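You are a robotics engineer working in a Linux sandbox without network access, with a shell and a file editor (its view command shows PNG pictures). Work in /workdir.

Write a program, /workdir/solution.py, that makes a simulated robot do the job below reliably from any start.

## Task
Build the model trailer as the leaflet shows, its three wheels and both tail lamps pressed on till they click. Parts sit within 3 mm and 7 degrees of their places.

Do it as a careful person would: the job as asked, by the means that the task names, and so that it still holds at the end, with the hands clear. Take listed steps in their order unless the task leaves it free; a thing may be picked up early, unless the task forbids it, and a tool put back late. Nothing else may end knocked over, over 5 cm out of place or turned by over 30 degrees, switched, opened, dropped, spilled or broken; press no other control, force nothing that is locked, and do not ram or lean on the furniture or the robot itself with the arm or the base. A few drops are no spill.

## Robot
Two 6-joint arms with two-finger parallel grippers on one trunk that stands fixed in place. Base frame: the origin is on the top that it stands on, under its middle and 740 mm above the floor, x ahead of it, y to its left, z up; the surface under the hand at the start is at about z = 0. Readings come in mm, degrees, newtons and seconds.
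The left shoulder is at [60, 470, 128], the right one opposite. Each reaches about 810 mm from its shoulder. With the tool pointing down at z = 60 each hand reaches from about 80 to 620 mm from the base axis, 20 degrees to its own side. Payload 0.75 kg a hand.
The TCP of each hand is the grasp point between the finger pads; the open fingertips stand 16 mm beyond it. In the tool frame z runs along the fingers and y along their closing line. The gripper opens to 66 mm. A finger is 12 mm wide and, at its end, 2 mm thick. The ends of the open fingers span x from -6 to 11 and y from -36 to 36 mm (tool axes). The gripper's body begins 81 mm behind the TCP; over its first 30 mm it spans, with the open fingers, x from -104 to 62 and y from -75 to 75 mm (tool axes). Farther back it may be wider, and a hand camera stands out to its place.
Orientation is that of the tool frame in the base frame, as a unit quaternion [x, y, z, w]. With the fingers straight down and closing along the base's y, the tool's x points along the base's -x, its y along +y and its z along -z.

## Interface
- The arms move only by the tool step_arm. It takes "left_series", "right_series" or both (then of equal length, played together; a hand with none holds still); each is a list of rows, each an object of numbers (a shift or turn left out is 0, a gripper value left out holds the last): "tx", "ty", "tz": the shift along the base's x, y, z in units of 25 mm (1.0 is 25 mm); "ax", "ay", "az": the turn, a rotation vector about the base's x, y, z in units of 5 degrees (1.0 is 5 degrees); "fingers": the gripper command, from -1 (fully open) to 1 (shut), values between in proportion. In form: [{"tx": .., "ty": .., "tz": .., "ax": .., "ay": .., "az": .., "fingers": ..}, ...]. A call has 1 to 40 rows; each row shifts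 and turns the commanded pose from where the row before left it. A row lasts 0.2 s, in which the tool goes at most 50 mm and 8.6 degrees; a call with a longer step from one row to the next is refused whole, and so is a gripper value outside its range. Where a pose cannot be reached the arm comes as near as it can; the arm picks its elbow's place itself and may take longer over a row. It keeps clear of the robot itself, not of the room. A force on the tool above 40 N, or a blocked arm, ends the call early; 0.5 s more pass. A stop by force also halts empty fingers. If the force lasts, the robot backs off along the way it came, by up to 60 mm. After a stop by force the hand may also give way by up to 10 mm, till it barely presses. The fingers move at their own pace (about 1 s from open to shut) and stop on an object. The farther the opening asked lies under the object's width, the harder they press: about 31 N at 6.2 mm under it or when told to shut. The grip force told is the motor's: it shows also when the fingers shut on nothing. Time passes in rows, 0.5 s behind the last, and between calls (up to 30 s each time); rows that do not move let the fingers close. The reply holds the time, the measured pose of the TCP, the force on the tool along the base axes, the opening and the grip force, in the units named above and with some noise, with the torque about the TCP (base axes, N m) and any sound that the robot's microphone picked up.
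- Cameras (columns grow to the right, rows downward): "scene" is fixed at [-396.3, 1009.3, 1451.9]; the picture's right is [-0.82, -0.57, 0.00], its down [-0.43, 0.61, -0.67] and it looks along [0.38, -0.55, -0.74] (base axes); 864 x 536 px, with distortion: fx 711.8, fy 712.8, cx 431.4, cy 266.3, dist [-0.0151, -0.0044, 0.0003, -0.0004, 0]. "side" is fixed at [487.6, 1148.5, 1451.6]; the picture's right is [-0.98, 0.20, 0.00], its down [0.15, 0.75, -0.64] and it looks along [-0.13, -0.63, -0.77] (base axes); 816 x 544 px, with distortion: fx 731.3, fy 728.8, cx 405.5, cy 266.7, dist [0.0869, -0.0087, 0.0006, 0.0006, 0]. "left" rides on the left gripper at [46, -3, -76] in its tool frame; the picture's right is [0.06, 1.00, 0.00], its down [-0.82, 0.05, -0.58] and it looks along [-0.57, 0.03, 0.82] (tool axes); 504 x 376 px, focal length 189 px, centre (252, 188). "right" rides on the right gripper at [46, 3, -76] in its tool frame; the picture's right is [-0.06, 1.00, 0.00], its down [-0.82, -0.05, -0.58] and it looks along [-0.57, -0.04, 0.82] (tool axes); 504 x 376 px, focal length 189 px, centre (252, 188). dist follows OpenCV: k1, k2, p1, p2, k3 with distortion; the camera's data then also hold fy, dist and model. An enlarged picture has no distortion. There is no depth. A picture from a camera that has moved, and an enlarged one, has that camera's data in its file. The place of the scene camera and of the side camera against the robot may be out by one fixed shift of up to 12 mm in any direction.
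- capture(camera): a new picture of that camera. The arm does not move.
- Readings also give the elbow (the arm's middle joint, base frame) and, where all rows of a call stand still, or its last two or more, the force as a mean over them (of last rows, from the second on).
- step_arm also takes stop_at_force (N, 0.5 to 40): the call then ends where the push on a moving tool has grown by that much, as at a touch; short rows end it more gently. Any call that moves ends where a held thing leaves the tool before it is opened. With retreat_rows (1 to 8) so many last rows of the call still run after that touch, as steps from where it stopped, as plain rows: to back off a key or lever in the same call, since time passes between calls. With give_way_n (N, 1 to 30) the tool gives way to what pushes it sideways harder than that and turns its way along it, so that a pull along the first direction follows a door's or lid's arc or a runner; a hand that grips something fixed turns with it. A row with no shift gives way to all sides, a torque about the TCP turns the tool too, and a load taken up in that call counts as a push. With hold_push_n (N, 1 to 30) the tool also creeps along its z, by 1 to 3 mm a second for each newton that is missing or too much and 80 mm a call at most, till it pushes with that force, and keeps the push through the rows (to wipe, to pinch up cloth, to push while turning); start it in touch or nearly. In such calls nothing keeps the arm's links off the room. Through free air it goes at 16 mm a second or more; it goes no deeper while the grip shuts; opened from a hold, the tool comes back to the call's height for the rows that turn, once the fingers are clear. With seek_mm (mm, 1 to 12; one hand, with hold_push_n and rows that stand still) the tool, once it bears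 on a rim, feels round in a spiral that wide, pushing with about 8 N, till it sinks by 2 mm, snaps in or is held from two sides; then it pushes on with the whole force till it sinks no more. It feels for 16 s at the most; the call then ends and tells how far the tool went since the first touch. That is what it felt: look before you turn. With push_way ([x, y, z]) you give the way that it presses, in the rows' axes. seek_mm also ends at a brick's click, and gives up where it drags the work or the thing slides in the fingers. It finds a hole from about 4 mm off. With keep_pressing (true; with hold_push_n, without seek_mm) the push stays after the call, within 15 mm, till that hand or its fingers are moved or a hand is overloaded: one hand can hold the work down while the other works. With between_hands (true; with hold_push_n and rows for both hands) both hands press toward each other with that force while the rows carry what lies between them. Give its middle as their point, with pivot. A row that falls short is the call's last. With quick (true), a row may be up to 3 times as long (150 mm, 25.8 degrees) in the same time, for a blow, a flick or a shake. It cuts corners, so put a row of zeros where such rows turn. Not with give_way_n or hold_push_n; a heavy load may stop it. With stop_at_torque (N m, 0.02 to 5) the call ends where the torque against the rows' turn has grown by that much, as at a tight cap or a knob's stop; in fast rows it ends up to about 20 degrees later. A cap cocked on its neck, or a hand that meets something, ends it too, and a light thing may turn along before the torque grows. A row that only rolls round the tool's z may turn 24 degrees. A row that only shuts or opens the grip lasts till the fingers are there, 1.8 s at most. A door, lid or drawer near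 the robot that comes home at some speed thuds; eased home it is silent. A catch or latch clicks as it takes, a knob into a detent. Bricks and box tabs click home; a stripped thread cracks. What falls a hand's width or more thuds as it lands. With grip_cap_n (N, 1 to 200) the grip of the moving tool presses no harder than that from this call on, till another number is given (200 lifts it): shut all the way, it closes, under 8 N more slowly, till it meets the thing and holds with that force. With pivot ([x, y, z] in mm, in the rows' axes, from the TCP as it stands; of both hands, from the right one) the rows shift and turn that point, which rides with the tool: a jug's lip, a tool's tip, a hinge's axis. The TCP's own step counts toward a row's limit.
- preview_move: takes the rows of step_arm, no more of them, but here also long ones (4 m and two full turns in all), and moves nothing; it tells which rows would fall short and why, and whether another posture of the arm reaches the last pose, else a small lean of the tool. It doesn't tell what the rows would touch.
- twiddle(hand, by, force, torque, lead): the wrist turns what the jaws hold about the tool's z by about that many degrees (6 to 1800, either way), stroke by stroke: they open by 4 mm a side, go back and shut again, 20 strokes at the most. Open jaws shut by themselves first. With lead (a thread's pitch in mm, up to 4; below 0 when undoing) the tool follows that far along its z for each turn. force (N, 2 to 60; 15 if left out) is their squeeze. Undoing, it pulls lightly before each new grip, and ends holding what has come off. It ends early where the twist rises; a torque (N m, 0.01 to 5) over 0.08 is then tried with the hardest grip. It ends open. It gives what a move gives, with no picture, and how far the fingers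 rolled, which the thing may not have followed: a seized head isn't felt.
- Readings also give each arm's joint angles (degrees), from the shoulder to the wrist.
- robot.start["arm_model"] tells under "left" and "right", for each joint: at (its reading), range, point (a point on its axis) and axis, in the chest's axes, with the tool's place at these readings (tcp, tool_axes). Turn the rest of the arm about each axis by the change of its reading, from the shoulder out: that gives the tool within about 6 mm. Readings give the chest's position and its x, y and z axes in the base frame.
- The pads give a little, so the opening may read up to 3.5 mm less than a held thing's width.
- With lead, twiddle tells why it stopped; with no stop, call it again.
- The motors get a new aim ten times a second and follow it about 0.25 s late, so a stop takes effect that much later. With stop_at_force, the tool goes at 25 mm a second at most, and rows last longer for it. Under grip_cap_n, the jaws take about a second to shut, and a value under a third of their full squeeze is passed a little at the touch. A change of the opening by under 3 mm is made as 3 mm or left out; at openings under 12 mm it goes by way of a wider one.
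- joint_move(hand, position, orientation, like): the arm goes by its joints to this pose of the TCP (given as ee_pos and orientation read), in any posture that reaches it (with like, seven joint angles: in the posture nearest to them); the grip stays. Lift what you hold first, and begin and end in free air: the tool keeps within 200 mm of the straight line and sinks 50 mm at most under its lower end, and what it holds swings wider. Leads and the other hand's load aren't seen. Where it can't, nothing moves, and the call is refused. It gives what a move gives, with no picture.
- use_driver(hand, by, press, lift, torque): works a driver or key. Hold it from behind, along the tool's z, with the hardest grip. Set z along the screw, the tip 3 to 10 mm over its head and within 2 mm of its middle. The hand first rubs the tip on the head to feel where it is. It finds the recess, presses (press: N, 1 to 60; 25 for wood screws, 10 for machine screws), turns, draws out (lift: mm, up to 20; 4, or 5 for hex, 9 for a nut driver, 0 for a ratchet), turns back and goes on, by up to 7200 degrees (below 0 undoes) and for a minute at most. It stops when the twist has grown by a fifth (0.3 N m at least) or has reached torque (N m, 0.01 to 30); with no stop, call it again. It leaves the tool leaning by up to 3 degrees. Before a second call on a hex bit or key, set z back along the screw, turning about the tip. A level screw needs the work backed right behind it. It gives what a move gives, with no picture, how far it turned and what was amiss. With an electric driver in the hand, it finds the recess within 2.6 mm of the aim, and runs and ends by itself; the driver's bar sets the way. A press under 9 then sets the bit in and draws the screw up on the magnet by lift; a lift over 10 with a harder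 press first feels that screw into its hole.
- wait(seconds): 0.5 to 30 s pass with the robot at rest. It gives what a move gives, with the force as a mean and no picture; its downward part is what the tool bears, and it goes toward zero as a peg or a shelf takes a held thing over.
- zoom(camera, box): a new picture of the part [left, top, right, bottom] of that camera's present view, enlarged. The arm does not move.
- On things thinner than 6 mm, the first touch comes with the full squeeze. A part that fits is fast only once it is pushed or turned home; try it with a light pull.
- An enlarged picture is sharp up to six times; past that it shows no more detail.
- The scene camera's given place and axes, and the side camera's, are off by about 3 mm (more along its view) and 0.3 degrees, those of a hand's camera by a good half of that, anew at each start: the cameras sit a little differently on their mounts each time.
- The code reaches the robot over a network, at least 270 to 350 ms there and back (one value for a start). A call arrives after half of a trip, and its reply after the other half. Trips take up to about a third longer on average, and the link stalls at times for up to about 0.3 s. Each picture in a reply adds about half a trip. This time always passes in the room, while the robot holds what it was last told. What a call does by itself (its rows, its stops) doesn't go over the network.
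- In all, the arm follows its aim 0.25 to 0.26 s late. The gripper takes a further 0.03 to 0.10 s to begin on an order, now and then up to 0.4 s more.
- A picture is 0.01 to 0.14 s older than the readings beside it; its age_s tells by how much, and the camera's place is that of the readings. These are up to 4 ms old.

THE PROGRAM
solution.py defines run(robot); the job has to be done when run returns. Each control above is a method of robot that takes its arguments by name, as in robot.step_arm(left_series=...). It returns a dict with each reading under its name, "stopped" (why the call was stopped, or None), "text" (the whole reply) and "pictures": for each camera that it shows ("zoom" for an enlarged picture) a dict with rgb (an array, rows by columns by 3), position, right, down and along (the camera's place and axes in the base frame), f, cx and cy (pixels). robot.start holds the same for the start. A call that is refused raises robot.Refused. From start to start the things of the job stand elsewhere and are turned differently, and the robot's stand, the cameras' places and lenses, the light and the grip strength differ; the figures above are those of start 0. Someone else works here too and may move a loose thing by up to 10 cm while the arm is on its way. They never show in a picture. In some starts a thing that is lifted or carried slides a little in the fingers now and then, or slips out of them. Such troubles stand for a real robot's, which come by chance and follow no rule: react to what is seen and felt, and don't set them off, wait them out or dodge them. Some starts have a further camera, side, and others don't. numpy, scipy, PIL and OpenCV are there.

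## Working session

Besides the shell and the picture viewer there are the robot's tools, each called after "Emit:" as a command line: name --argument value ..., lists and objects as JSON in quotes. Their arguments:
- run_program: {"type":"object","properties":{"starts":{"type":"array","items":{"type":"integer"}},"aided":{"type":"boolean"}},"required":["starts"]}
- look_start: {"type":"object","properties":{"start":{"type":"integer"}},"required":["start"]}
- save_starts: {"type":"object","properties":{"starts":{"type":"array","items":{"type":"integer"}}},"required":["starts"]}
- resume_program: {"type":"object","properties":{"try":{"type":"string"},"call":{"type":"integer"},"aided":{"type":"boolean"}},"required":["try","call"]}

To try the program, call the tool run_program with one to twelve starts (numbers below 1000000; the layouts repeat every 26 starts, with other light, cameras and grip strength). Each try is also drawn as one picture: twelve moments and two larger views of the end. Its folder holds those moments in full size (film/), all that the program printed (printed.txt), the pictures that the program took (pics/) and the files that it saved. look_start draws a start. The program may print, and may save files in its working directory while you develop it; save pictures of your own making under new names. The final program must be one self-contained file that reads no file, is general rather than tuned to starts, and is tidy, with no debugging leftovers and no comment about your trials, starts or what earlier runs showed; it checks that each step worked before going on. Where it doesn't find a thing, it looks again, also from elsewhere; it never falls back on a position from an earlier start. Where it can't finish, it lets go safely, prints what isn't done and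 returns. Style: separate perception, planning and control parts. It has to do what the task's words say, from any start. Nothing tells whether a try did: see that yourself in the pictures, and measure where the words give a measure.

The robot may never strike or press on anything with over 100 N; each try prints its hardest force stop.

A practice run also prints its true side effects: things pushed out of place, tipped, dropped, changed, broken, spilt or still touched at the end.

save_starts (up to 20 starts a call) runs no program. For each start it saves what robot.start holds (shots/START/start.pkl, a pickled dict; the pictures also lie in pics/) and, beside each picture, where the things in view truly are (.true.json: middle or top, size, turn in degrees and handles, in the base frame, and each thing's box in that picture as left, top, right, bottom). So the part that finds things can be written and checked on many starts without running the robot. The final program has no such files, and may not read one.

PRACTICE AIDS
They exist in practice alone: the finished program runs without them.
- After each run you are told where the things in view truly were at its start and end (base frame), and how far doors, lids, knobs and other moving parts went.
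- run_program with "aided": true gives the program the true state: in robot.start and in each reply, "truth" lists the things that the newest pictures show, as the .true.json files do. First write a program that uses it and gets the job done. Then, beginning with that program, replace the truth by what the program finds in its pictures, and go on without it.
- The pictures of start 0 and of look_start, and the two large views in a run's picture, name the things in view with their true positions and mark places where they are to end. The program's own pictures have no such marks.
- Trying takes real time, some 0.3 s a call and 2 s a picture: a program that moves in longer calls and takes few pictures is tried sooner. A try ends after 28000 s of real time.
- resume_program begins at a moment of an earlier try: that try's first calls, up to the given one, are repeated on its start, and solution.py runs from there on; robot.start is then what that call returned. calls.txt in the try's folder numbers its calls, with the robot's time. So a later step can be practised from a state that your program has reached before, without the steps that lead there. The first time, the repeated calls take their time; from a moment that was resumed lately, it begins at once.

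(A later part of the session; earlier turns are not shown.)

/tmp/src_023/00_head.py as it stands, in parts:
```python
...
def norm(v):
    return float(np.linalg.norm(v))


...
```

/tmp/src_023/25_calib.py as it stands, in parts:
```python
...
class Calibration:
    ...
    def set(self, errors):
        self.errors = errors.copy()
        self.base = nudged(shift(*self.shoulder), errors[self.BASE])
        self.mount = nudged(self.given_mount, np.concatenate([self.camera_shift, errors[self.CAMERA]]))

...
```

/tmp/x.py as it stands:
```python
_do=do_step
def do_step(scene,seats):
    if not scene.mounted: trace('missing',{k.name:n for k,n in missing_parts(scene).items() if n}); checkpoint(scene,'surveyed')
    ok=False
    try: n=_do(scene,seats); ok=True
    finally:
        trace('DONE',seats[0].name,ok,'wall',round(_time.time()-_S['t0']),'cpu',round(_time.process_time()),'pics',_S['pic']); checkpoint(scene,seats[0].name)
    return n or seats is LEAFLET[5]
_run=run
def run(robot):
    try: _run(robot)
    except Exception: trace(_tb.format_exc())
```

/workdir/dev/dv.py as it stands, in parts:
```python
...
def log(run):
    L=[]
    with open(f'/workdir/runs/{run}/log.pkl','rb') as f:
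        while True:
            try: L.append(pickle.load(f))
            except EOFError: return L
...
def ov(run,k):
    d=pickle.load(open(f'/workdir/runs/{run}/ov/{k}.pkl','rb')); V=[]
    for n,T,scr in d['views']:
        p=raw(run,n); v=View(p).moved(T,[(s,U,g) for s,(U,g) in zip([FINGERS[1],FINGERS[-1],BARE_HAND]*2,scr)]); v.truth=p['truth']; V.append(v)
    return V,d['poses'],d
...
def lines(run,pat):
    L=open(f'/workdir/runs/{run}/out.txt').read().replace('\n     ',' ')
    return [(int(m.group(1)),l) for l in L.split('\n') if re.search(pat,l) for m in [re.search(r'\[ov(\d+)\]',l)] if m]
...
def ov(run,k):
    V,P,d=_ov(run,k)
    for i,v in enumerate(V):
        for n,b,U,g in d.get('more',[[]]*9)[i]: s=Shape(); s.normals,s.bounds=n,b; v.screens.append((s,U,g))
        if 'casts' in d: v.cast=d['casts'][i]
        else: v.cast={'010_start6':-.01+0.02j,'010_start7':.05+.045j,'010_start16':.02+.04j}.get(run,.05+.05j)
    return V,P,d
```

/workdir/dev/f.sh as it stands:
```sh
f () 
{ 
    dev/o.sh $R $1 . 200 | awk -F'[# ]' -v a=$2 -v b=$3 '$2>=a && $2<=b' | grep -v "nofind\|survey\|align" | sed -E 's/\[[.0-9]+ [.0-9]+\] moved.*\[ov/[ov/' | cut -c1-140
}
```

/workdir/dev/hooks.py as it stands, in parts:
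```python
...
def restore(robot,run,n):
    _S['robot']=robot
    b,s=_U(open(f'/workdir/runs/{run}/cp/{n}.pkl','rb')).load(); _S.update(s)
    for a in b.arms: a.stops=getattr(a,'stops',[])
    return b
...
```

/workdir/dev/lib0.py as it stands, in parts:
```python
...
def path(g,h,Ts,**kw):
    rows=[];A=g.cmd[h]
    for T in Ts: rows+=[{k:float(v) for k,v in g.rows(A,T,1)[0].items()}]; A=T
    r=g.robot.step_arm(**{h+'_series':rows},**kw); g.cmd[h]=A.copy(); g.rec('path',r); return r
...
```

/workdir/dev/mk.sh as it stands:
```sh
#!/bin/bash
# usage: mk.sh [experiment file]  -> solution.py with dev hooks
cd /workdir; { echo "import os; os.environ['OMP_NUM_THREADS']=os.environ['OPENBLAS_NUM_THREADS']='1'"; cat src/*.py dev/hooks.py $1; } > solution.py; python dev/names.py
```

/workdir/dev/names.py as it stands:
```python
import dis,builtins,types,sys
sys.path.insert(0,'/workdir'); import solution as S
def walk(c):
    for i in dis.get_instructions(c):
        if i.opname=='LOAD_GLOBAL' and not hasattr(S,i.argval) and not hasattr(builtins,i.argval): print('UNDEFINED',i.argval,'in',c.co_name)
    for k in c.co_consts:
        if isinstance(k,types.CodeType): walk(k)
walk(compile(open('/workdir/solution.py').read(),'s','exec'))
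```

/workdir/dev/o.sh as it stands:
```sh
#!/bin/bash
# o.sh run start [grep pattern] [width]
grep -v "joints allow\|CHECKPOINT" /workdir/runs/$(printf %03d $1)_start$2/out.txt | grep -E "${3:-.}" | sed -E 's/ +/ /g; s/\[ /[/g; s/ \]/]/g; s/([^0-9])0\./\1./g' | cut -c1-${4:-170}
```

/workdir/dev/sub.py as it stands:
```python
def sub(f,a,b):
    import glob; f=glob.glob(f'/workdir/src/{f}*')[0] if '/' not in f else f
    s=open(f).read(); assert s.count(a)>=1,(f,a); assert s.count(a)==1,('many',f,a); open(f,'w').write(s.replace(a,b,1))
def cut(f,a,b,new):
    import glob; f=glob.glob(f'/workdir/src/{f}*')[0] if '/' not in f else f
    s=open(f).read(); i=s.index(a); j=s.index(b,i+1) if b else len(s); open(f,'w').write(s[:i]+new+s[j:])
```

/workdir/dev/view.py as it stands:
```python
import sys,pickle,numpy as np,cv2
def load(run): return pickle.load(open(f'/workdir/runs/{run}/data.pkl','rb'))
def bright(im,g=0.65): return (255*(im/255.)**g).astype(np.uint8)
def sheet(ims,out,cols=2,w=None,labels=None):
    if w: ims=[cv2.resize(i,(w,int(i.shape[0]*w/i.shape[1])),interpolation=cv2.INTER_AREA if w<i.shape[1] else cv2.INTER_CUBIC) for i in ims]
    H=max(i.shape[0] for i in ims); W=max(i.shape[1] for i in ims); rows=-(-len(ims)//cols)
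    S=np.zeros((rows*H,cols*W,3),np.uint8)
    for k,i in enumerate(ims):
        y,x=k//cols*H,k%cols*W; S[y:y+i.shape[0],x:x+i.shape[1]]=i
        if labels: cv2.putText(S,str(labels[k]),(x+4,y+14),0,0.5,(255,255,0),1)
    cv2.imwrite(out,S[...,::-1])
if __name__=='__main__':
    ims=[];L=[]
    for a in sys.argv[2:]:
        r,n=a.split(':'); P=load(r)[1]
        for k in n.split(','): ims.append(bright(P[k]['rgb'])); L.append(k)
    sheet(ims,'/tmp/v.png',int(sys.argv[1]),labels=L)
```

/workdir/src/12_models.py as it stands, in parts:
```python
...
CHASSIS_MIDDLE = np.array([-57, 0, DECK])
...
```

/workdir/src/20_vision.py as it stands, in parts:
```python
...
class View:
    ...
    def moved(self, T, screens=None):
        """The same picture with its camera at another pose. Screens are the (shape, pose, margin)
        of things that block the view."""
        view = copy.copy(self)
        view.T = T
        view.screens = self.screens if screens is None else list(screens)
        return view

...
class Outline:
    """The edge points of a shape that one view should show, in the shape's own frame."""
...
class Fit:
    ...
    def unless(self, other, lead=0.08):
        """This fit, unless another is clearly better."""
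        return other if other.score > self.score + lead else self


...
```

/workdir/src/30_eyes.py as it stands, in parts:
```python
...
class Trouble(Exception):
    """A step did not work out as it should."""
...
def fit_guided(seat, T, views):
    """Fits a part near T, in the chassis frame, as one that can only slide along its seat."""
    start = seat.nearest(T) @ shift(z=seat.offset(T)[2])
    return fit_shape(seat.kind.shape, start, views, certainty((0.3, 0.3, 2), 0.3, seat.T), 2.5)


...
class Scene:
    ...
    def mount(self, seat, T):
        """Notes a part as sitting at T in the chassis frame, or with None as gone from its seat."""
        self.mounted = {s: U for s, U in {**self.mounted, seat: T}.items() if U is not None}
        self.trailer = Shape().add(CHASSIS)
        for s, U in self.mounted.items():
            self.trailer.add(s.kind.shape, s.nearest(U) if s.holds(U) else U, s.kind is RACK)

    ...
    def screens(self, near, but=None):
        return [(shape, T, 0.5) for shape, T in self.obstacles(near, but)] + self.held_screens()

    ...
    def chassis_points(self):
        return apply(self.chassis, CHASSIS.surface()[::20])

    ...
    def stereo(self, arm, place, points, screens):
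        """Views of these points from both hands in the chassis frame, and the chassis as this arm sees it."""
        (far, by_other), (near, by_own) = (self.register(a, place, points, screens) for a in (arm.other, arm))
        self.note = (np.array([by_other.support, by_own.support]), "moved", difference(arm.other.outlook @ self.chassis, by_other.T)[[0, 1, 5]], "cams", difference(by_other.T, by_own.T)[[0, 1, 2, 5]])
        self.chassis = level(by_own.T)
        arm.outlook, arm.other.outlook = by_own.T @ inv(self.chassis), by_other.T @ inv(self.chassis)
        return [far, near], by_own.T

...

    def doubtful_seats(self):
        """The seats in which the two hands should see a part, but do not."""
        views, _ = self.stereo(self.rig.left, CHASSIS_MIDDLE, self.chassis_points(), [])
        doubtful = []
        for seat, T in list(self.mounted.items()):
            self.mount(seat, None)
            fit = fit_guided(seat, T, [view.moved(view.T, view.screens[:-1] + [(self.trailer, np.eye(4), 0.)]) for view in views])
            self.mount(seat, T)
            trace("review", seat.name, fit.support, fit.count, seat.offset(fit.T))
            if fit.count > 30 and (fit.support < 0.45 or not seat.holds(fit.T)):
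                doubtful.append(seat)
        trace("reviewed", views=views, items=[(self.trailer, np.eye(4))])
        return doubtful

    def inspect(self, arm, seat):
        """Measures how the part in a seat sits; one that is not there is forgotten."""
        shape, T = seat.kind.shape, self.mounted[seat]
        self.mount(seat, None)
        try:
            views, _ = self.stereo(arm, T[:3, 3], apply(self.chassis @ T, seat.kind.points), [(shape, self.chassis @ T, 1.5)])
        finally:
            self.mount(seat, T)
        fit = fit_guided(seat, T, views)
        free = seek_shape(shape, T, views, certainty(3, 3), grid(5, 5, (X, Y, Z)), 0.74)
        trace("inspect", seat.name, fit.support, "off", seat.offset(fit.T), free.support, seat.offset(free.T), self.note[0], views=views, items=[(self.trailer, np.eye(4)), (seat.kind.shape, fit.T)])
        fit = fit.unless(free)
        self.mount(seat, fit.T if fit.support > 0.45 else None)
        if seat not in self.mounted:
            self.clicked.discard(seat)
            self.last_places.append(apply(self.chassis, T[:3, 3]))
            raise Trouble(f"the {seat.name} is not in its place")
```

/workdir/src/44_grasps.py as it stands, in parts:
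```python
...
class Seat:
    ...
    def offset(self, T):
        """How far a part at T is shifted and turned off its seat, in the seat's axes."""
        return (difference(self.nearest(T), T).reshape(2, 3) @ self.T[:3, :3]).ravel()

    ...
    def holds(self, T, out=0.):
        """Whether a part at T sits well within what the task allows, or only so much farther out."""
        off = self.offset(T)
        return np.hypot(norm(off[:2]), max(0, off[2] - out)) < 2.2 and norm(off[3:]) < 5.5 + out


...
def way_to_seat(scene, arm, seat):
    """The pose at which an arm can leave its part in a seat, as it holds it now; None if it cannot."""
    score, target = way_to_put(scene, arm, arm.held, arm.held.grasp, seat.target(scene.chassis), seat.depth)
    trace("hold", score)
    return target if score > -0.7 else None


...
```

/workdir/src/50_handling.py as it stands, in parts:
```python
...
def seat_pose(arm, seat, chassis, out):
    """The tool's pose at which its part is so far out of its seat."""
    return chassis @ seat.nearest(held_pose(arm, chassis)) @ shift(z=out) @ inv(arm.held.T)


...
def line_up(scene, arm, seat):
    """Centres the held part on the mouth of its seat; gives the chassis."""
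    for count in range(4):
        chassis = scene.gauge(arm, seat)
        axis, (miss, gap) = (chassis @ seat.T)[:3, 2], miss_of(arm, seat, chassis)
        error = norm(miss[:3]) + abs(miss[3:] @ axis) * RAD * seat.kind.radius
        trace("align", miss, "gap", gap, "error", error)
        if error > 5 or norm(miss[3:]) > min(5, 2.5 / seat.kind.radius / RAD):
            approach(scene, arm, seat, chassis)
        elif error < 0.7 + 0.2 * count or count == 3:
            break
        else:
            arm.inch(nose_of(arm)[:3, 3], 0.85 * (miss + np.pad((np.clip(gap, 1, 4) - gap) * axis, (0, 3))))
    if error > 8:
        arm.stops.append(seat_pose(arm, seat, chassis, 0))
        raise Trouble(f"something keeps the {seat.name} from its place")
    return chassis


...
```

```bash
cd /workdir; cat > /tmp/e.py <<'E'
exec(open('/workdir/dev/sub.py').read())
sub('30','''        fit = fit.unless(free)
''','''        fit = fit.unless(free, 0.08 if seat.holds(free.T) else 0.18)
''')
sub('50','''        if error > 5 or norm(miss[3:]) >''','''        if gap > 11 or error > 8 and count:
            raise Trouble(f"something keeps the {seat.name} from its place")
        if error > 5 or norm(miss[3:]) >''')
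sub('50','''    if error > 8:
        arm.stops.append(seat_pose(arm, seat, chassis, 0))
        raise Trouble(f"something keeps the {seat.name} from its place")
''','')
sub('44','score > -0.7','score > -0.25')
cut('30','    def doubtful_seats','    def inspect','''    def doubtful_seats(self):
        """The seats that lie open to the two hands' view, but do not show their parts."""
        views, _ = self.stereo(self.rig.left, CHASSIS_MIDDLE, self.chassis_points(), [])
        doubtful = []
        for seat, T in list(self.mounted.items()):
            self.mount(seat, None)
            fit = fit_guided(seat, T, [view.moved(view.T, view.screens[:-1] + [(self.trailer, np.eye(4), 0.)]) for view in views])
            self.mount(seat, T)
            whole = sum(len(Outline(seat.kind.shape, T, view.moved(view.T, ())).places) for view in views)
            trace("review", seat.name, fit.support, int(100 * fit.count / whole), seat.offset(fit.T))
            if fit.count > whole / 3 and (fit.support < 0.45 or not seat.holds(fit.T)):
                doubtful.append(seat)
        trace("reviewed", views=views, items=[(self.trailer, np.eye(4))])
        return doubtful

''')
E
python /tmp/e.py; sed -i 's/return n or seats is LEAFLET\[5\]/return n or seats in LEAFLET[6:9]/' /tmp/x.py; cat >> /tmp/x.py <<'E'
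_rv=review
def review(scene):
    before=dict(scene.mounted); _rv(scene)
    if set(before)-set(scene.mounted): trace('TROUBLE review lost',[s.name for s in set(before)-set(scene.mounted)]); globals()['PATIENCE']=2
E
dev/mk.sh /tmp/x.py; cat > /tmp/t35.py <<'E'
exec(open('/workdir/dev/dv.py').read())
for run in ('027_start87','027_start70'):
  cps=sorted(int(os.path.basename(f)[:-4]) for f in glob.glob(f'/workdir/runs/{run}/cp/*'))
  for k,l in lines(run,'reviewed')[-2:]:
    n=int(l.split()[0][1:]); s=restore(None,run,max(c for c in cps if c<n)); V,P,d=ov(run,k)
    s.stereo=lambda *a:(V,None); out=[]
    def trace(*a,**k):
        if a[0]=='review': out.append(f'{a[1]} {a[2]:.2f} {a[3]}%')
    print([x.name for x in s.doubtful_seats()],', '.join(out))
E
python /tmp/t35.py
```

```text
[] left wheel 1.09 23%, right wheel 1.21 23%, left mudguard 0.83 97%, right mudguard 0.81 97%, left tail lamp 0.92 100%, right tail lamp 0.89 99%, tool chest 0.90 70%, left jerry can 1.03 59%, right jerry can 1.01 59%, gas bottle 1.11 46%, spare wheel 1.11 80%
[] left wheel 1.18 20%, right wheel 1.23 18%, left mudguard 0.79 46%, right mudguard 0.83 46%, left tail lamp 0.94 68%, right tail lamp 0.88 68%, tool chest 0.35 13%, left jerry can 0.85 48%, right jerry can 0.96 48%, gas bottle 1.05 31%, spare wheel 1.12 80%, left side board 0.48 10%, right side board 0.61 11%, front end board 0.04 5%, rear end board 0.07 7%, roof rack 0.98 73%, tent case 0.91 90%
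[] left wheel 1.14 20%, right wheel 1.24 14%, left mudguard 0.56 52%, right mudguard 0.61 47%, left tail lamp 0.90 94%, right tail lamp 0.89 91%, tool chest 0.90 69%, left jerry can 1.04 59%, right jerry can 0.99 60%, gas bottle 1.10 46%, spare wheel 1.11 80%, left side board 0.67 73%, right side board 0.76 74%
[] left wheel 1.18 21%, right wheel 1.23 19%, left mudguard 0.76 48%, right mudguard 0.83 46%, left tail lamp 0.93 68%, right tail lamp 0.88 66%, tool chest 0.37 15%, left jerry can 0.91 49%, right jerry can 0.90 48%, gas bottle 1.05 30%, spare wheel 1.10 80%, left side board 0.49 10%, right side board 0.38 10%, front end board 0.03 5%, rear end board 0.04 3%, roof rack 0.97 73%, tent case 0.91 92%
```

```bash
cd /workdir; python - <<'E'
exec(open('/workdir/dev/sub.py').read())
sub('30','(fit.support < 0.45 or not seat.holds(fit.T))','(fit.support < 0.33 or fit.support > 0.6 and not seat.holds(fit.T))')
E
dev/mk.sh /tmp/x.py; ls pics | head; ls runs | head -8; ls runs/002*/pics | head -30
```

```text
002_start0
003_start0
004_start19
004_start3
004_start4
004_start8
005_start3
006_start3
000_left.json
000_left.png
000_right.json
000_right.png
000_scene.json
000_scene.png
000_side.json
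000_side.png
001_zoom.json
001_zoom.png
002_zoom.json
002_zoom.png
003_zoom.json
003_zoom.png
004_zoom.json
004_zoom.png
005_zoom.json
005_zoom.png
006_zoom.json
006_zoom.png
007_zoom.json
007_zoom.png
008_zoom.json
008_zoom.png
010_zoom.json
010_zoom.png
011_zoom.json
011_zoom.png
012_zoom.json
012_zoom.png
```

```bash
cd /workdir; dev/o.sh 27 71 "stand" 60; python - <<'E'
exec(open('/workdir/dev/dv.py').read())
ims=[cv2.imread(f)[...,::-1] for f in sorted(glob.glob('runs/002_start0/pics/*zoom.png'))[:3]]
ims.append(cv2.imread('runs/027_start71/film.png')[...,::-1])
print([i.shape for i in ims])
sheet(ims[:3],'/tmp/v.png',2)
E
```

```text
#48 112s stand 506.00 [.01 .01 .01 .01 .01 .01 .03 .03 .04 .
[(538, 864, 3), (538, 864, 3), (538, 864, 3), (1000, 1280, 3)]
```

View /tmp/v.png

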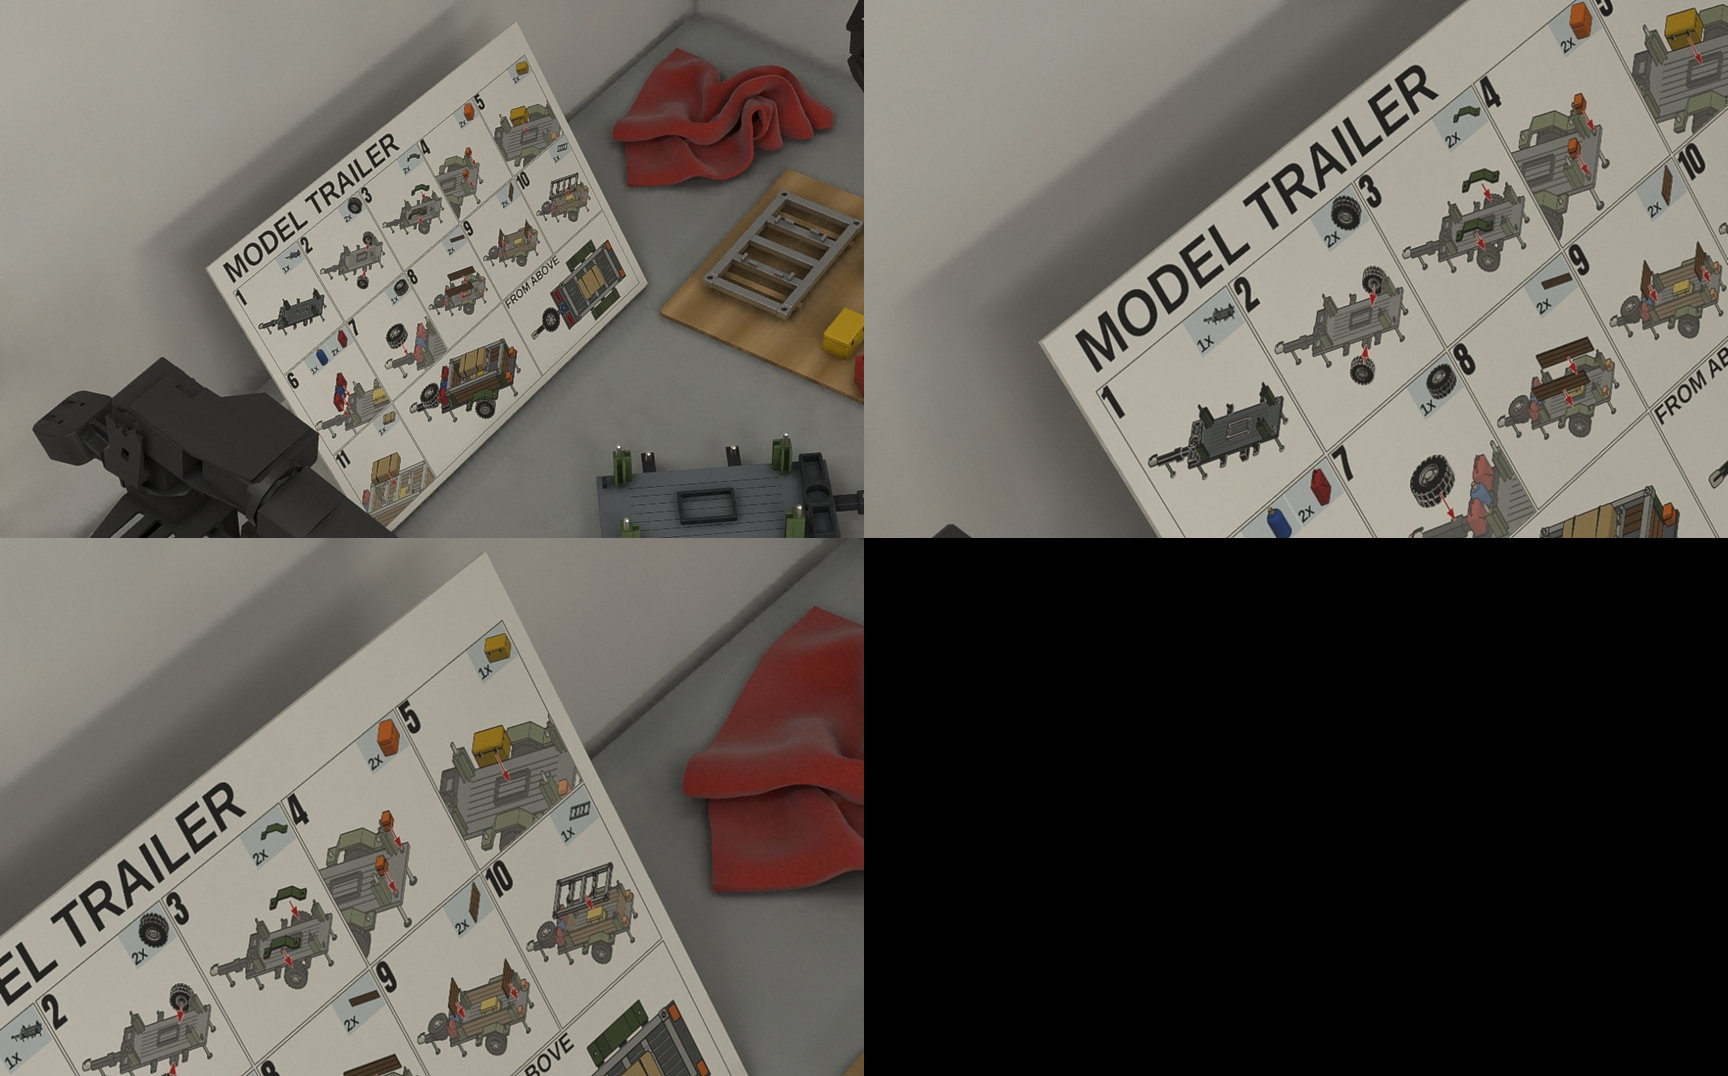

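View /workdir/runs/027_start71/film.png

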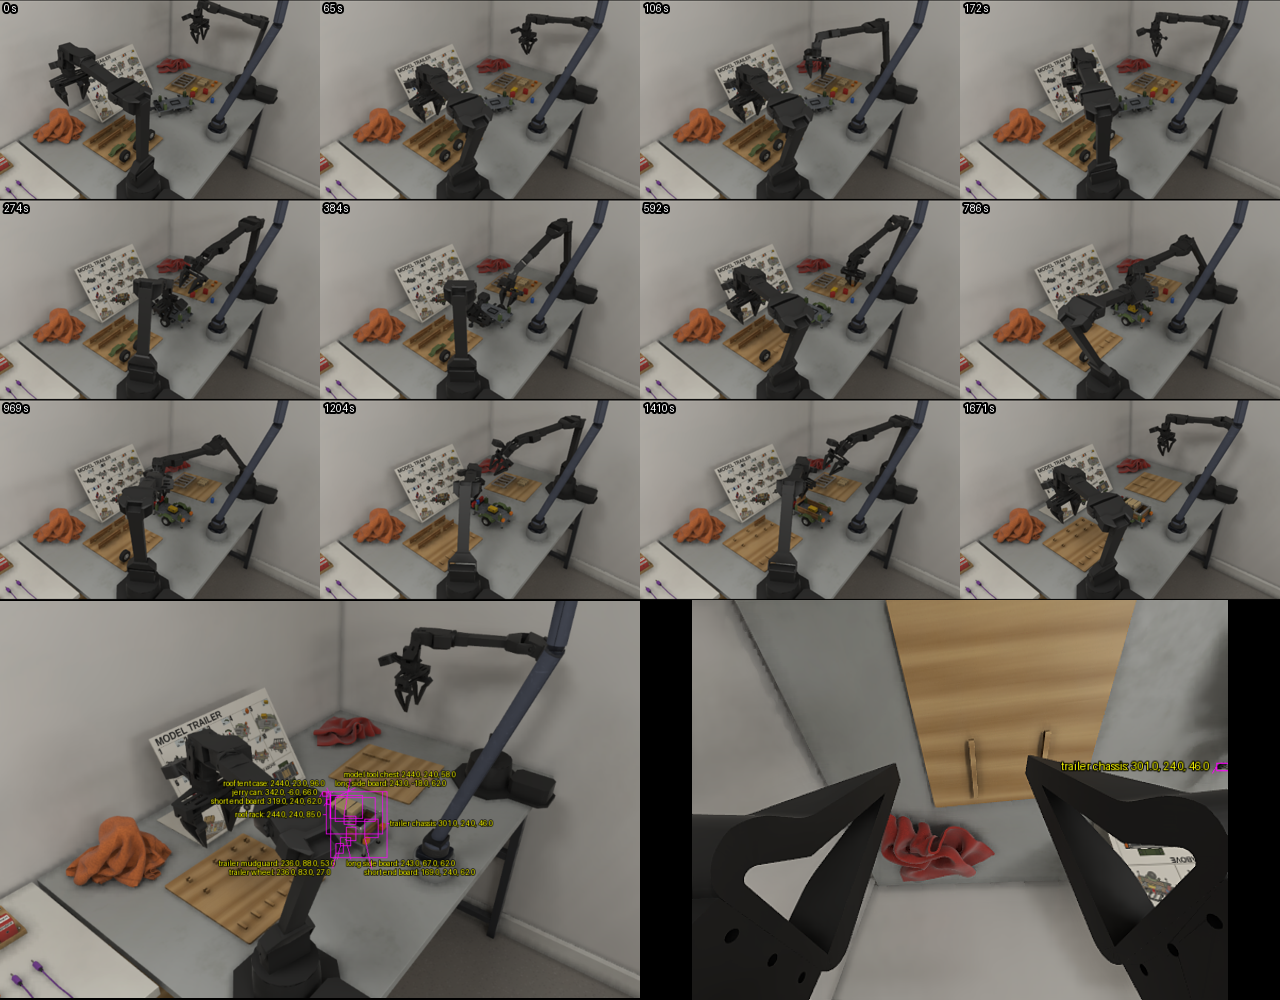

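```bash
cd /workdir; python - <<'E'
exec(open('/workdir/dev/dv.py').read())
ims=[]
for k,l in lines('027_start71','reviewed'):
    V,P,d=ov('027_start71',k)
    ims+=[cv2.resize(bright(v.rgb)[::-1,::-1],None,fx=1.7,fy=1.7,interpolation=cv2.INTER_CUBIC)[60:520] for v in V]
sheet(ims,'/tmp/v.png',2)
E
```

```text
(no output)
```

View /tmp/v.png

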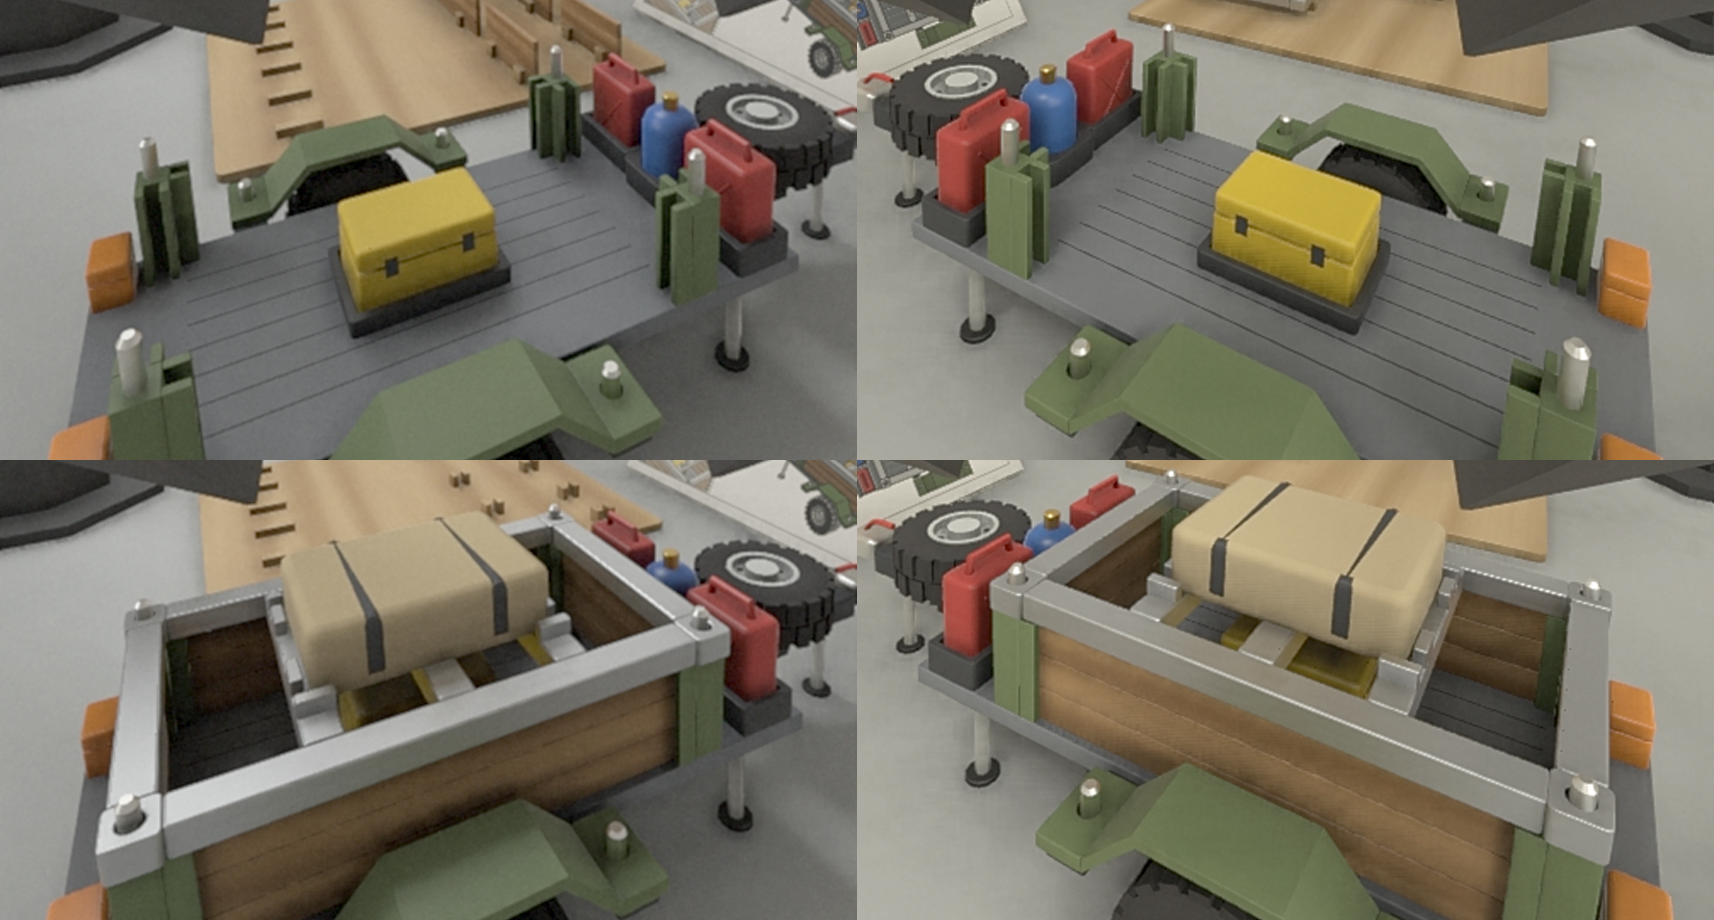

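```bash
cd /workdir; cat > dev/clicks.py <<'E'
import glob,re,sys
for f in sorted(glob.glob(f'/workdir/runs/{sys.argv[1]}_*/out.txt')):
    o=[]; last=''
    for l in open(f):
        if 'DONE spare' in l: break
        m=re.search(r's (squeeze|push|press) (\d+)',l)
        if m: last=m[1][:2]+m[2]
        if 'heard' in l and 'snap' in l: o.append('*'*l.count('snap'))
        m=re.search(r's inspect (.*?(wheel|lamp)) (-?[\d.]+) off \[(.*?)\] ([\d.]+) \[(.*?)\]',l)
        if m and last: o.append(f'{m[2][0]}({last}){float(m[6].split()[2]):.2f}')
    s=' '.join(o); print(f[14:27],s.count('*'),s)
E
python dev/clicks.py '02[37]'
```

```text
023_start27/o 5 ** w(sq25)0.35 w(sq25)0.41 * l(pu18)0.04 * l(pu18)0.05 * w(pu26)0.25
023_start34/o 5 * * w(sq25)0.31 w(sq25)0.39 * l(pu18)0.12 * l(pu26)0.08 * w(pu26)0.25
023_start39/o 4 ** w(sq25)0.32 w(sq25)0.40 l(pu33)0.03 * l(pu18)0.08 * w(pu26)0.45
023_start41/o 4 ** w(sq25)0.33 w(sq25)0.42 * l(pu26)-0.07 * w(pu26)0.54
023_start42/o 3 * * w(sq25)0.30 w(sq25)0.45 l(pu33)0.05 l(pu33)0.07 * w(pu26)0.50
023_start43/o 5 ** w(sq25)0.33 w(sq25)0.39 * l(pu18)0.03 * l(pu18)0.05 * w(pu26)0.47
023_start44/o 4 * * w(sq25)0.33 w(sq25)0.40 * l(pu26)0.04 l(pu33)0.07 * w(pu26)0.19
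023_start45/o 4 ** w(sq25)0.35 w(sq25)0.44 l(pu33)-0.04 * l(pu18)0.04 * w(pu26)0.50
023_start61/o 4 ** w(sq25)0.29 w(sq25)0.40 l(pu33)1.23 l(pu33)0.04 * l(pr20)0.20 * w(pu26)0.53
023_start63/o 4 ** w(sq25)0.36 w(sq25)0.40 * l(pu18)0.10 l(pu33)0.11 * w(pu26)0.53
023_start64/o 4 * * w(sq29)0.32 w(sq29)0.39 * l(pu18)0.08 l(pu33)0.06 * w(pu26)0.51
023_start66/o 5 ** w(sq25)0.33 w(sq25)0.42 * l(pu18)0.11 * l(pu18)0.10 * w(pu26)0.39
027_start67/o 5 ** w(sq25)0.32 w(sq25)0.41 * l(pu18)0.03 * l(pu18)0.04 * w(pu26)0.54
027_start68/o 5 * * w(sq25)0.32 w(sq25)0.40 * l(pu18)0.07 * l(pu18)0.04 * w(pu26)0.50
027_start69/o 5 * * w(sq25)0.32 w(sq25)0.40 * l(pu18)-0.10 * l(pu18)0.04 * w(pu26)0.48
027_start70/o 5 * * w(sq25)0.32 w(sq25)0.43 * l(pu26)0.03 * l(pu18)0.09 * w(pu26)0.11
027_start71/o 5 ** w(sq25)0.31 w(sq25)0.42 * l(pu18)0.08 * l(pu26)0.04 * w(pu26)0.21
027_start80/o 5 ** w(sq25)0.33 w(sq25)0.43 * l(pu18)0.08 * l(pu18)0.05 * w(pu26)0.47
027_start81/o 4 ** w(sq25)0.30 w(sq25)0.37 l(pu33)0.10 * l(pu18)0.08 * w(pu26)0.45
027_start83/o 4 * * w(sq25)0.35 w(sq25)0.43 * l(pu18)0.10 l(pu33)0.08 * w(pu26)0.19
027_start86/o 4 * * w(sq25)0.26 w(sq25)0.40 l(pu33)0.15 * l(pu18)0.09 * w(pu26)0.34
027_start87/o 5 * * w(sq25)0.33 w(sq25)0.42 * l(pu18)0.08 * l(pu18)0.05 * w(pu26)0.46
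027_start90/o 5 ** w(sq25)0.36 w(sq25)0.40 l(pu33)1.27 * l(pu18)0.14 * l(pr28)0.04 * w(pu26)0.50
027_start91/o 4 * * w(sq25)0.28 w(sq25)0.40 l(pu33)0.12 * l(pu18)0.08 * w(pu26)0.49
```

```bash
cd /workdir; cat > /tmp/t36.py <<'E'
import glob,re,sys,numpy as np
for f in sorted(glob.glob(f'/workdir/runs/{sys.argv[1]}_*/out.txt')):
    o=None
    for l in open(f):
        n=l.split()[0]
        if 'ENTER' in l and 'lamp' in l: o=[n+' sunk '+re.search(r'sunk (\S+)',l)[1]]
        if o is None: continue
        m=re.search(r's (push) (\d+) \[(.*)\]',l)
        if m: o.append(f'| {m[2]}:F{float(m[3].split()[2]):.0f}')
        if 'heard' in l: o.append(l.split('heard:')[1].strip().upper())
        m=re.search(r's gauge \S+ off \[(.*?)\]',l)
        if m: v=np.array(m[1].split(),float); o.append(f'z{v[2]:.2f} t{np.linalg.norm(v[3:]):.1f}')
        m=re.search(r's inspect (.*?) (-?[\d.]+) off \[(.*?)\] ([\d.]+) \[(.*?)\]',l)
        if m:
            s=' '.join(o)
            if 'SNAP' not in s or sys.argv[2] in f: print(f[14:26],s,'=>',np.array(m[5].split(),float))
            o=None
E
python /tmp/t36.py '02[37]' start7; grep -h "heard" runs/02[37]_*/out.txt | sed 's/.*heard/heard/' | sort | uniq -c
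```

```text
023_start39/ #376 sunk 6.88 | 10:F9 z1.36 t0.6 | 18:F13 z0.72 t3.2 | 26:F18 z-0.34 t1.2 | 33:F27 z0.21 t0.5 => [-0.04  0.02  0.03  0.04 -0.08 -0.23]
023_start42/ #353 sunk 5.73 | 10:F9 z1.51 t1.1 | 18:F13 z0.41 t0.8 | 26:F22 z0.41 t0.7 | 33:F25 z0.41 t0.7 => [ 0.05  0.04  0.05  0.34 -0.41 -0.09]
023_start42/ #453 sunk 5.99 | 10:F10 z1.27 t0.2 | 18:F15 z0.36 t0.7 | 26:F21 z0.32 t0.5 | 33:F29 z0.33 t0.7 => [ 0.08  0.    0.07 -0.05 -0.28  0.22]
023_start44/ #432 sunk 6.52 | 10:F8 z1.08 t0.3 | 18:F16 z0.10 t0.5 | 26:F19 z0.08 t0.5 | 33:F28 z0.09 t0.3 => [ 0.11 -0.04  0.07 -0.31 -0.76 -0.04]
023_start45/ #383 sunk 6.69 | 10:F12 z1.20 t0.5 | 18:F15 z-0.64 t1.4 | 26:F19 z-2.86 t2.8 | 33:F23 z-3.23 t3.2 => [ 0.52  0.17 -0.04  0.44 -3.   -0.09]
023_start61/ #370 sunk 6.05 | 10:F10 z1.66 t3.4 | 18:F15 z1.83 t1.8 | 26:F22 z1.48 t3.0 | 33:F29 z1.38 t4.1 => [-0.19 -0.02  1.23  0.54 -0.26 -0.1 ]
023_start61/ #472 sunk 4.79 | 10:F11 z1.11 t0.6 | 18:F15 z0.13 t0.2 | 26:F19 z0.12 t0.2 | 33:F28 z0.18 t0.2 => [ 0.08  0.02  0.04 -0.22 -0.52  1.02]
023_start63/ #435 sunk 5.40 | 10:F12 z1.01 t0.5 | 18:F13 z0.07 t0.2 | 26:F22 z0.11 t0.3 | 33:F23 z-0.52 t0.6 => [ 0.09 -0.01  0.11 -0.19 -0.32  0.29]
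023_start64/ #450 sunk 5.78 | 10:F10 z1.11 t0.5 | 18:F15 z0.40 t1.6 | 26:F20 z0.10 t0.5 | 33:F28 z0.12 t0.5 => [ 0.07 -0.01  0.06 -0.23 -0.51  0.13]
027_start70/ #359 sunk 5.50 | 10:F6 z1.21 t0.3 | 18:F13 z1.11 t0.3 SNAP | 26:F20 z0.11 t0.3 => [-0.11  0.07  0.03  0.13  0.05  0.92]
027_start70/ #430 sunk 6.29 | 10:F11 z1.04 t0.5 SNAP | 18:F13 z0.16 t0.3 => [ 0.11 -0.01  0.09 -0.14 -0.34  0.39]
027_start71/ #353 sunk 7.10 | 10:F9 z1.05 t2.9 SNAP | 18:F16 z-0.08 t0.7 => [-0.02 -0.    0.08  0.05 -0.05  0.23]
027_start71/ #410 sunk 5.88 | 10:F6 z1.02 t0.3 | 18:F14 z0.91 t0.1 SNAP | 26:F22 z0.09 t0.0 => [ 0.1   0.02  0.04 -0.05 -0.58  0.47]
027_start81/ #377 sunk 6.84 | 10:F10 z1.49 t0.6 | 18:F15 z0.78 t0.8 | 26:F20 z0.47 t0.6 | 33:F30 z0.45 t0.6 => [ 0.   -0.02  0.1  -0.14 -0.21 -0.2 ]
027_start83/ #471 sunk 5.48 | 10:F13 z1.01 t0.2 | 18:F14 z0.07 t0.4 | 26:F21 z0.10 t0.3 | 33:F30 z0.07 t0.3 => [ 0.07 -0.04  0.08 -0.27 -0.36  0.28]
027_start86/ #363 sunk 6.33 | 10:F9 z1.39 t0.7 | 18:F16 z0.42 t0.7 | 26:F18 z0.45 t0.9 | 33:F28 z0.46 t0.4 => [ 0.2   0.04  0.15  0.28 -1.24 -0.14]
027_start90/ #377 sunk 5.50 | 10:F10 z1.18 t2.6 | 18:F12 z0.98 t1.1 | 26:F20 z0.78 t3.8 | 33:F26 z0.75 t1.3 => [-0.25  0.16  1.27  0.    0.43  0.44]
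027_start91/ #409 sunk 5.63 | 10:F10 z1.37 t0.5 | 18:F15 z0.25 t0.7 | 26:F22 z0.30 t0.3 | 33:F30 z0.28 t0.2 => [-0.03 -0.01  0.12 -0.07 -0.23  0.25]
     81 heard: snap
     13 heard: snap, snap
```

```bash
cd /workdir; grep -il snap runs/027_start83/*.txt runs/027_start83/pics/*.json | head; sed -n 470,484p runs/027_start83/calls.txt | cut -c1-150; python - <<'E'
exec(open('/workdir/dev/dv.py').read())
for run,a,b in (('027_start83',472,490),('027_start91',410,428),('027_start70',360,372),('027_start70',431,440)):
  for n,tool,kw,r in log(run):
    if a<=n<=b: print(run,n,tool,r['time'],r['right_ee_pos'],r['right_contact_force'],r.get('heard'))
E
```

```text
runs/027_start83/out.txt
470 861.6 s zoom
471 862.1 s zoom
472 864.1 s step_arm
473 866.0 s step_arm
474 866.4 s zoom
475 866.9 s zoom
476 867.6 s zoom
477 868.1 s zoom
478 870.3 s step_arm
479 870.6 s zoom
480 871.2 s zoom
481 871.8 s zoom
482 872.4 s zoom
483 874.6 s step_arm
484 875.0 s zoom
027_start83 472 step_arm 864.1 [152.8, -13.5, 68.1] [0.8, 12.0, -0.2] None
027_start83 473 step_arm 866.0 [152.7, -13.5, 66.5] [0.5, 3.0, 12.8] None
027_start83 478 step_arm 870.3 [152.8, -13.5, 66.3] [0.1, 0.8, 14.2] None
027_start83 483 step_arm 874.6 [152.6, -13.9, 65.8] [0.8, 1.8, 20.7] None
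027_start83 488 step_arm 878.9 [152.6, -13.8, 65.6] [0.2, 7.1, 30.1] None
027_start91 410 step_arm 755.2 [153.3, 60.7, 66.7] [0.4, 16.7, -0.8] None
027_start91 411 step_arm 757.0 [153.5, 60.5, 66.2] [-0.7, 2.1, 10.1] None
027_start91 416 step_arm 761.0 [153.5, 60.6, 66.1] [0.2, 2.0, 15.2] None
027_start91 421 step_arm 765.0 [153.1, 60.4, 64.9] [0.7, -2.7, 21.6] None
027_start91 426 step_arm 769.0 [153.2, 60.3, 64.8] [1.2, 9.1, 30.2] None
027_start70 360 step_arm 659.2 [144.9, 60.4, 65.4] [1.5, 14.3, -0.1] None
027_start70 361 step_arm 661.1 [145.0, 60.4, 65.0] [-1.4, -7.7, 6.4] None
027_start70 366 step_arm 665.5 [145.2, 60.2, 64.9] [-0.3, -4.0, 13.4] None
027_start70 371 step_arm 669.9 [145.2, 60.4, 63.9] [-0.5, 0.7, 20.5] snap
027_start70 431 step_arm 788.2 [148.1, -13.1, 64.9] [1.9, 12.2, 0.0] None
027_start70 432 step_arm 790.2 [148.2, -12.8, 64.5] [-1.5, 1.2, 11.0] None
027_start70 437 step_arm 794.6 [148.0, -13.2, 63.6] [-0.5, -2.2, 12.7] snap
```

```bash
cd /workdir; R=26; . dev/f.sh; f 119 1391 1450 | grep -v gauge | tail -6; f 120 1039 1092 | grep -v gauge| tail -5; f 122 1105 1166 | grep -v gauge| head -5;  f 120 560 670 | grep  "DROP\|found\|fallen\|plan"; f 122 690 808 | grep  "DROP\|found\|fallen\|plan";  f 119 330 400 | grep  "DROP\|found\|fallen\|refit"
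```

```text
#1428 2986s ENTER front end board 0 sunk 4.42 [-.05 -.19 -.02]
#1430 2993s push 2 [-.4 -.2 5.4] 2.80
#1443 3004s inspect front end board .88 off [.28 .19 .09 -.08 .08 .01] .88 [.33 .19 .09 -.09 .05 .] [.83 .82] [ov343]
#1448 3011s fallen short board 0 .00 [346.69 20.65 15.] [-.34 .34 .88] [ov345]
#1449 3011s fallen short board True .80 [329.3 38.51 60.55] [.02 -.17 .98] [ov346]
#1449 3011s TROUBLE no grasp takes the rear end board to its place
#1071 2028s ENTER front end board 0 sunk 4.97 [-.03 . -.05]
#1073 2037s push 2 [-.1 -2.4 4.8] 2.90
#1086 2048s inspect front end board .74 off [-.22 .13 .13 . -.09 -.21] .80 [-.24 2.99 .26 5.22 -.02 -.21] [.81 .73] [ov249]
#1091 2058s fallen short board True .82 [329.29 43.28 63.45] [-.01 .25 .97] [ov251]
#1091 2058s TROUBLE no grasp takes the rear end board to its place
#1105 1946s DROP short board row 2/14 [375. 211. 134.] gap .0 [ov254]
#1105 1946s TROUBLE dropped by the test
#1113 1964s track left .89 415 [.3 -.38 -.07 .07 -.13 .1] [ov255]
#1118 1971s fallen short board True .84 [359.38 213.02 15.09] [-. .9 -.43] [ov257]
#1118 1971s === plan short board front end board left 38.63 4 [. . -1.] [-59. 36. 66. -1. 80. 28.]
#564 928s fallen jerry can True .86 [283.35 38.12 64.36] [.98 .07 -.17] [ov139]
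#564 928s === plan jerry can left jerry can right 35.93 14 [. -.26 -.97] [59. 43. 54. 9. 70. 145.]
#612 1005s === plan gas bottle gas bottle right 38.00 20 [.13 . -.99] [60. 43. 53. 3. 76. -18.]
#690 1245s DROP jerry can row 18/24 [334. 22. 168.] gap .0 [ov166]
#702 1269s found jerry can .96 [384.6 7.82 6.17] [1. .01 -.] [ov168]
#702 1269s === plan jerry can left jerry can right 36.60 14 [. -.26 -.97] [58. 44. 51. 11. 71. -32.]
#760 1347s === plan gas bottle gas bottle right 38.24 20 [.13 . -.99] [59. 42. 55. 5. 75. -15.]
#332 608s refit mudguard 1.10 [.16 .1 -.21 .07 -.11 .07] bottom 1.04 [ov107]
#382 702s refit wheel 1.10 [-.29 .81 .15 -.01 .01 .] bottom .42 [ov116]
#385 706s refit wheel 1.10 [.04 .08 .09 -.01 -.01 .] bottom .51 [ov117]
#396 733s refit mudguard .00 [.17 -.06 -. -. . .1] bottom -.67 [ov118]
```

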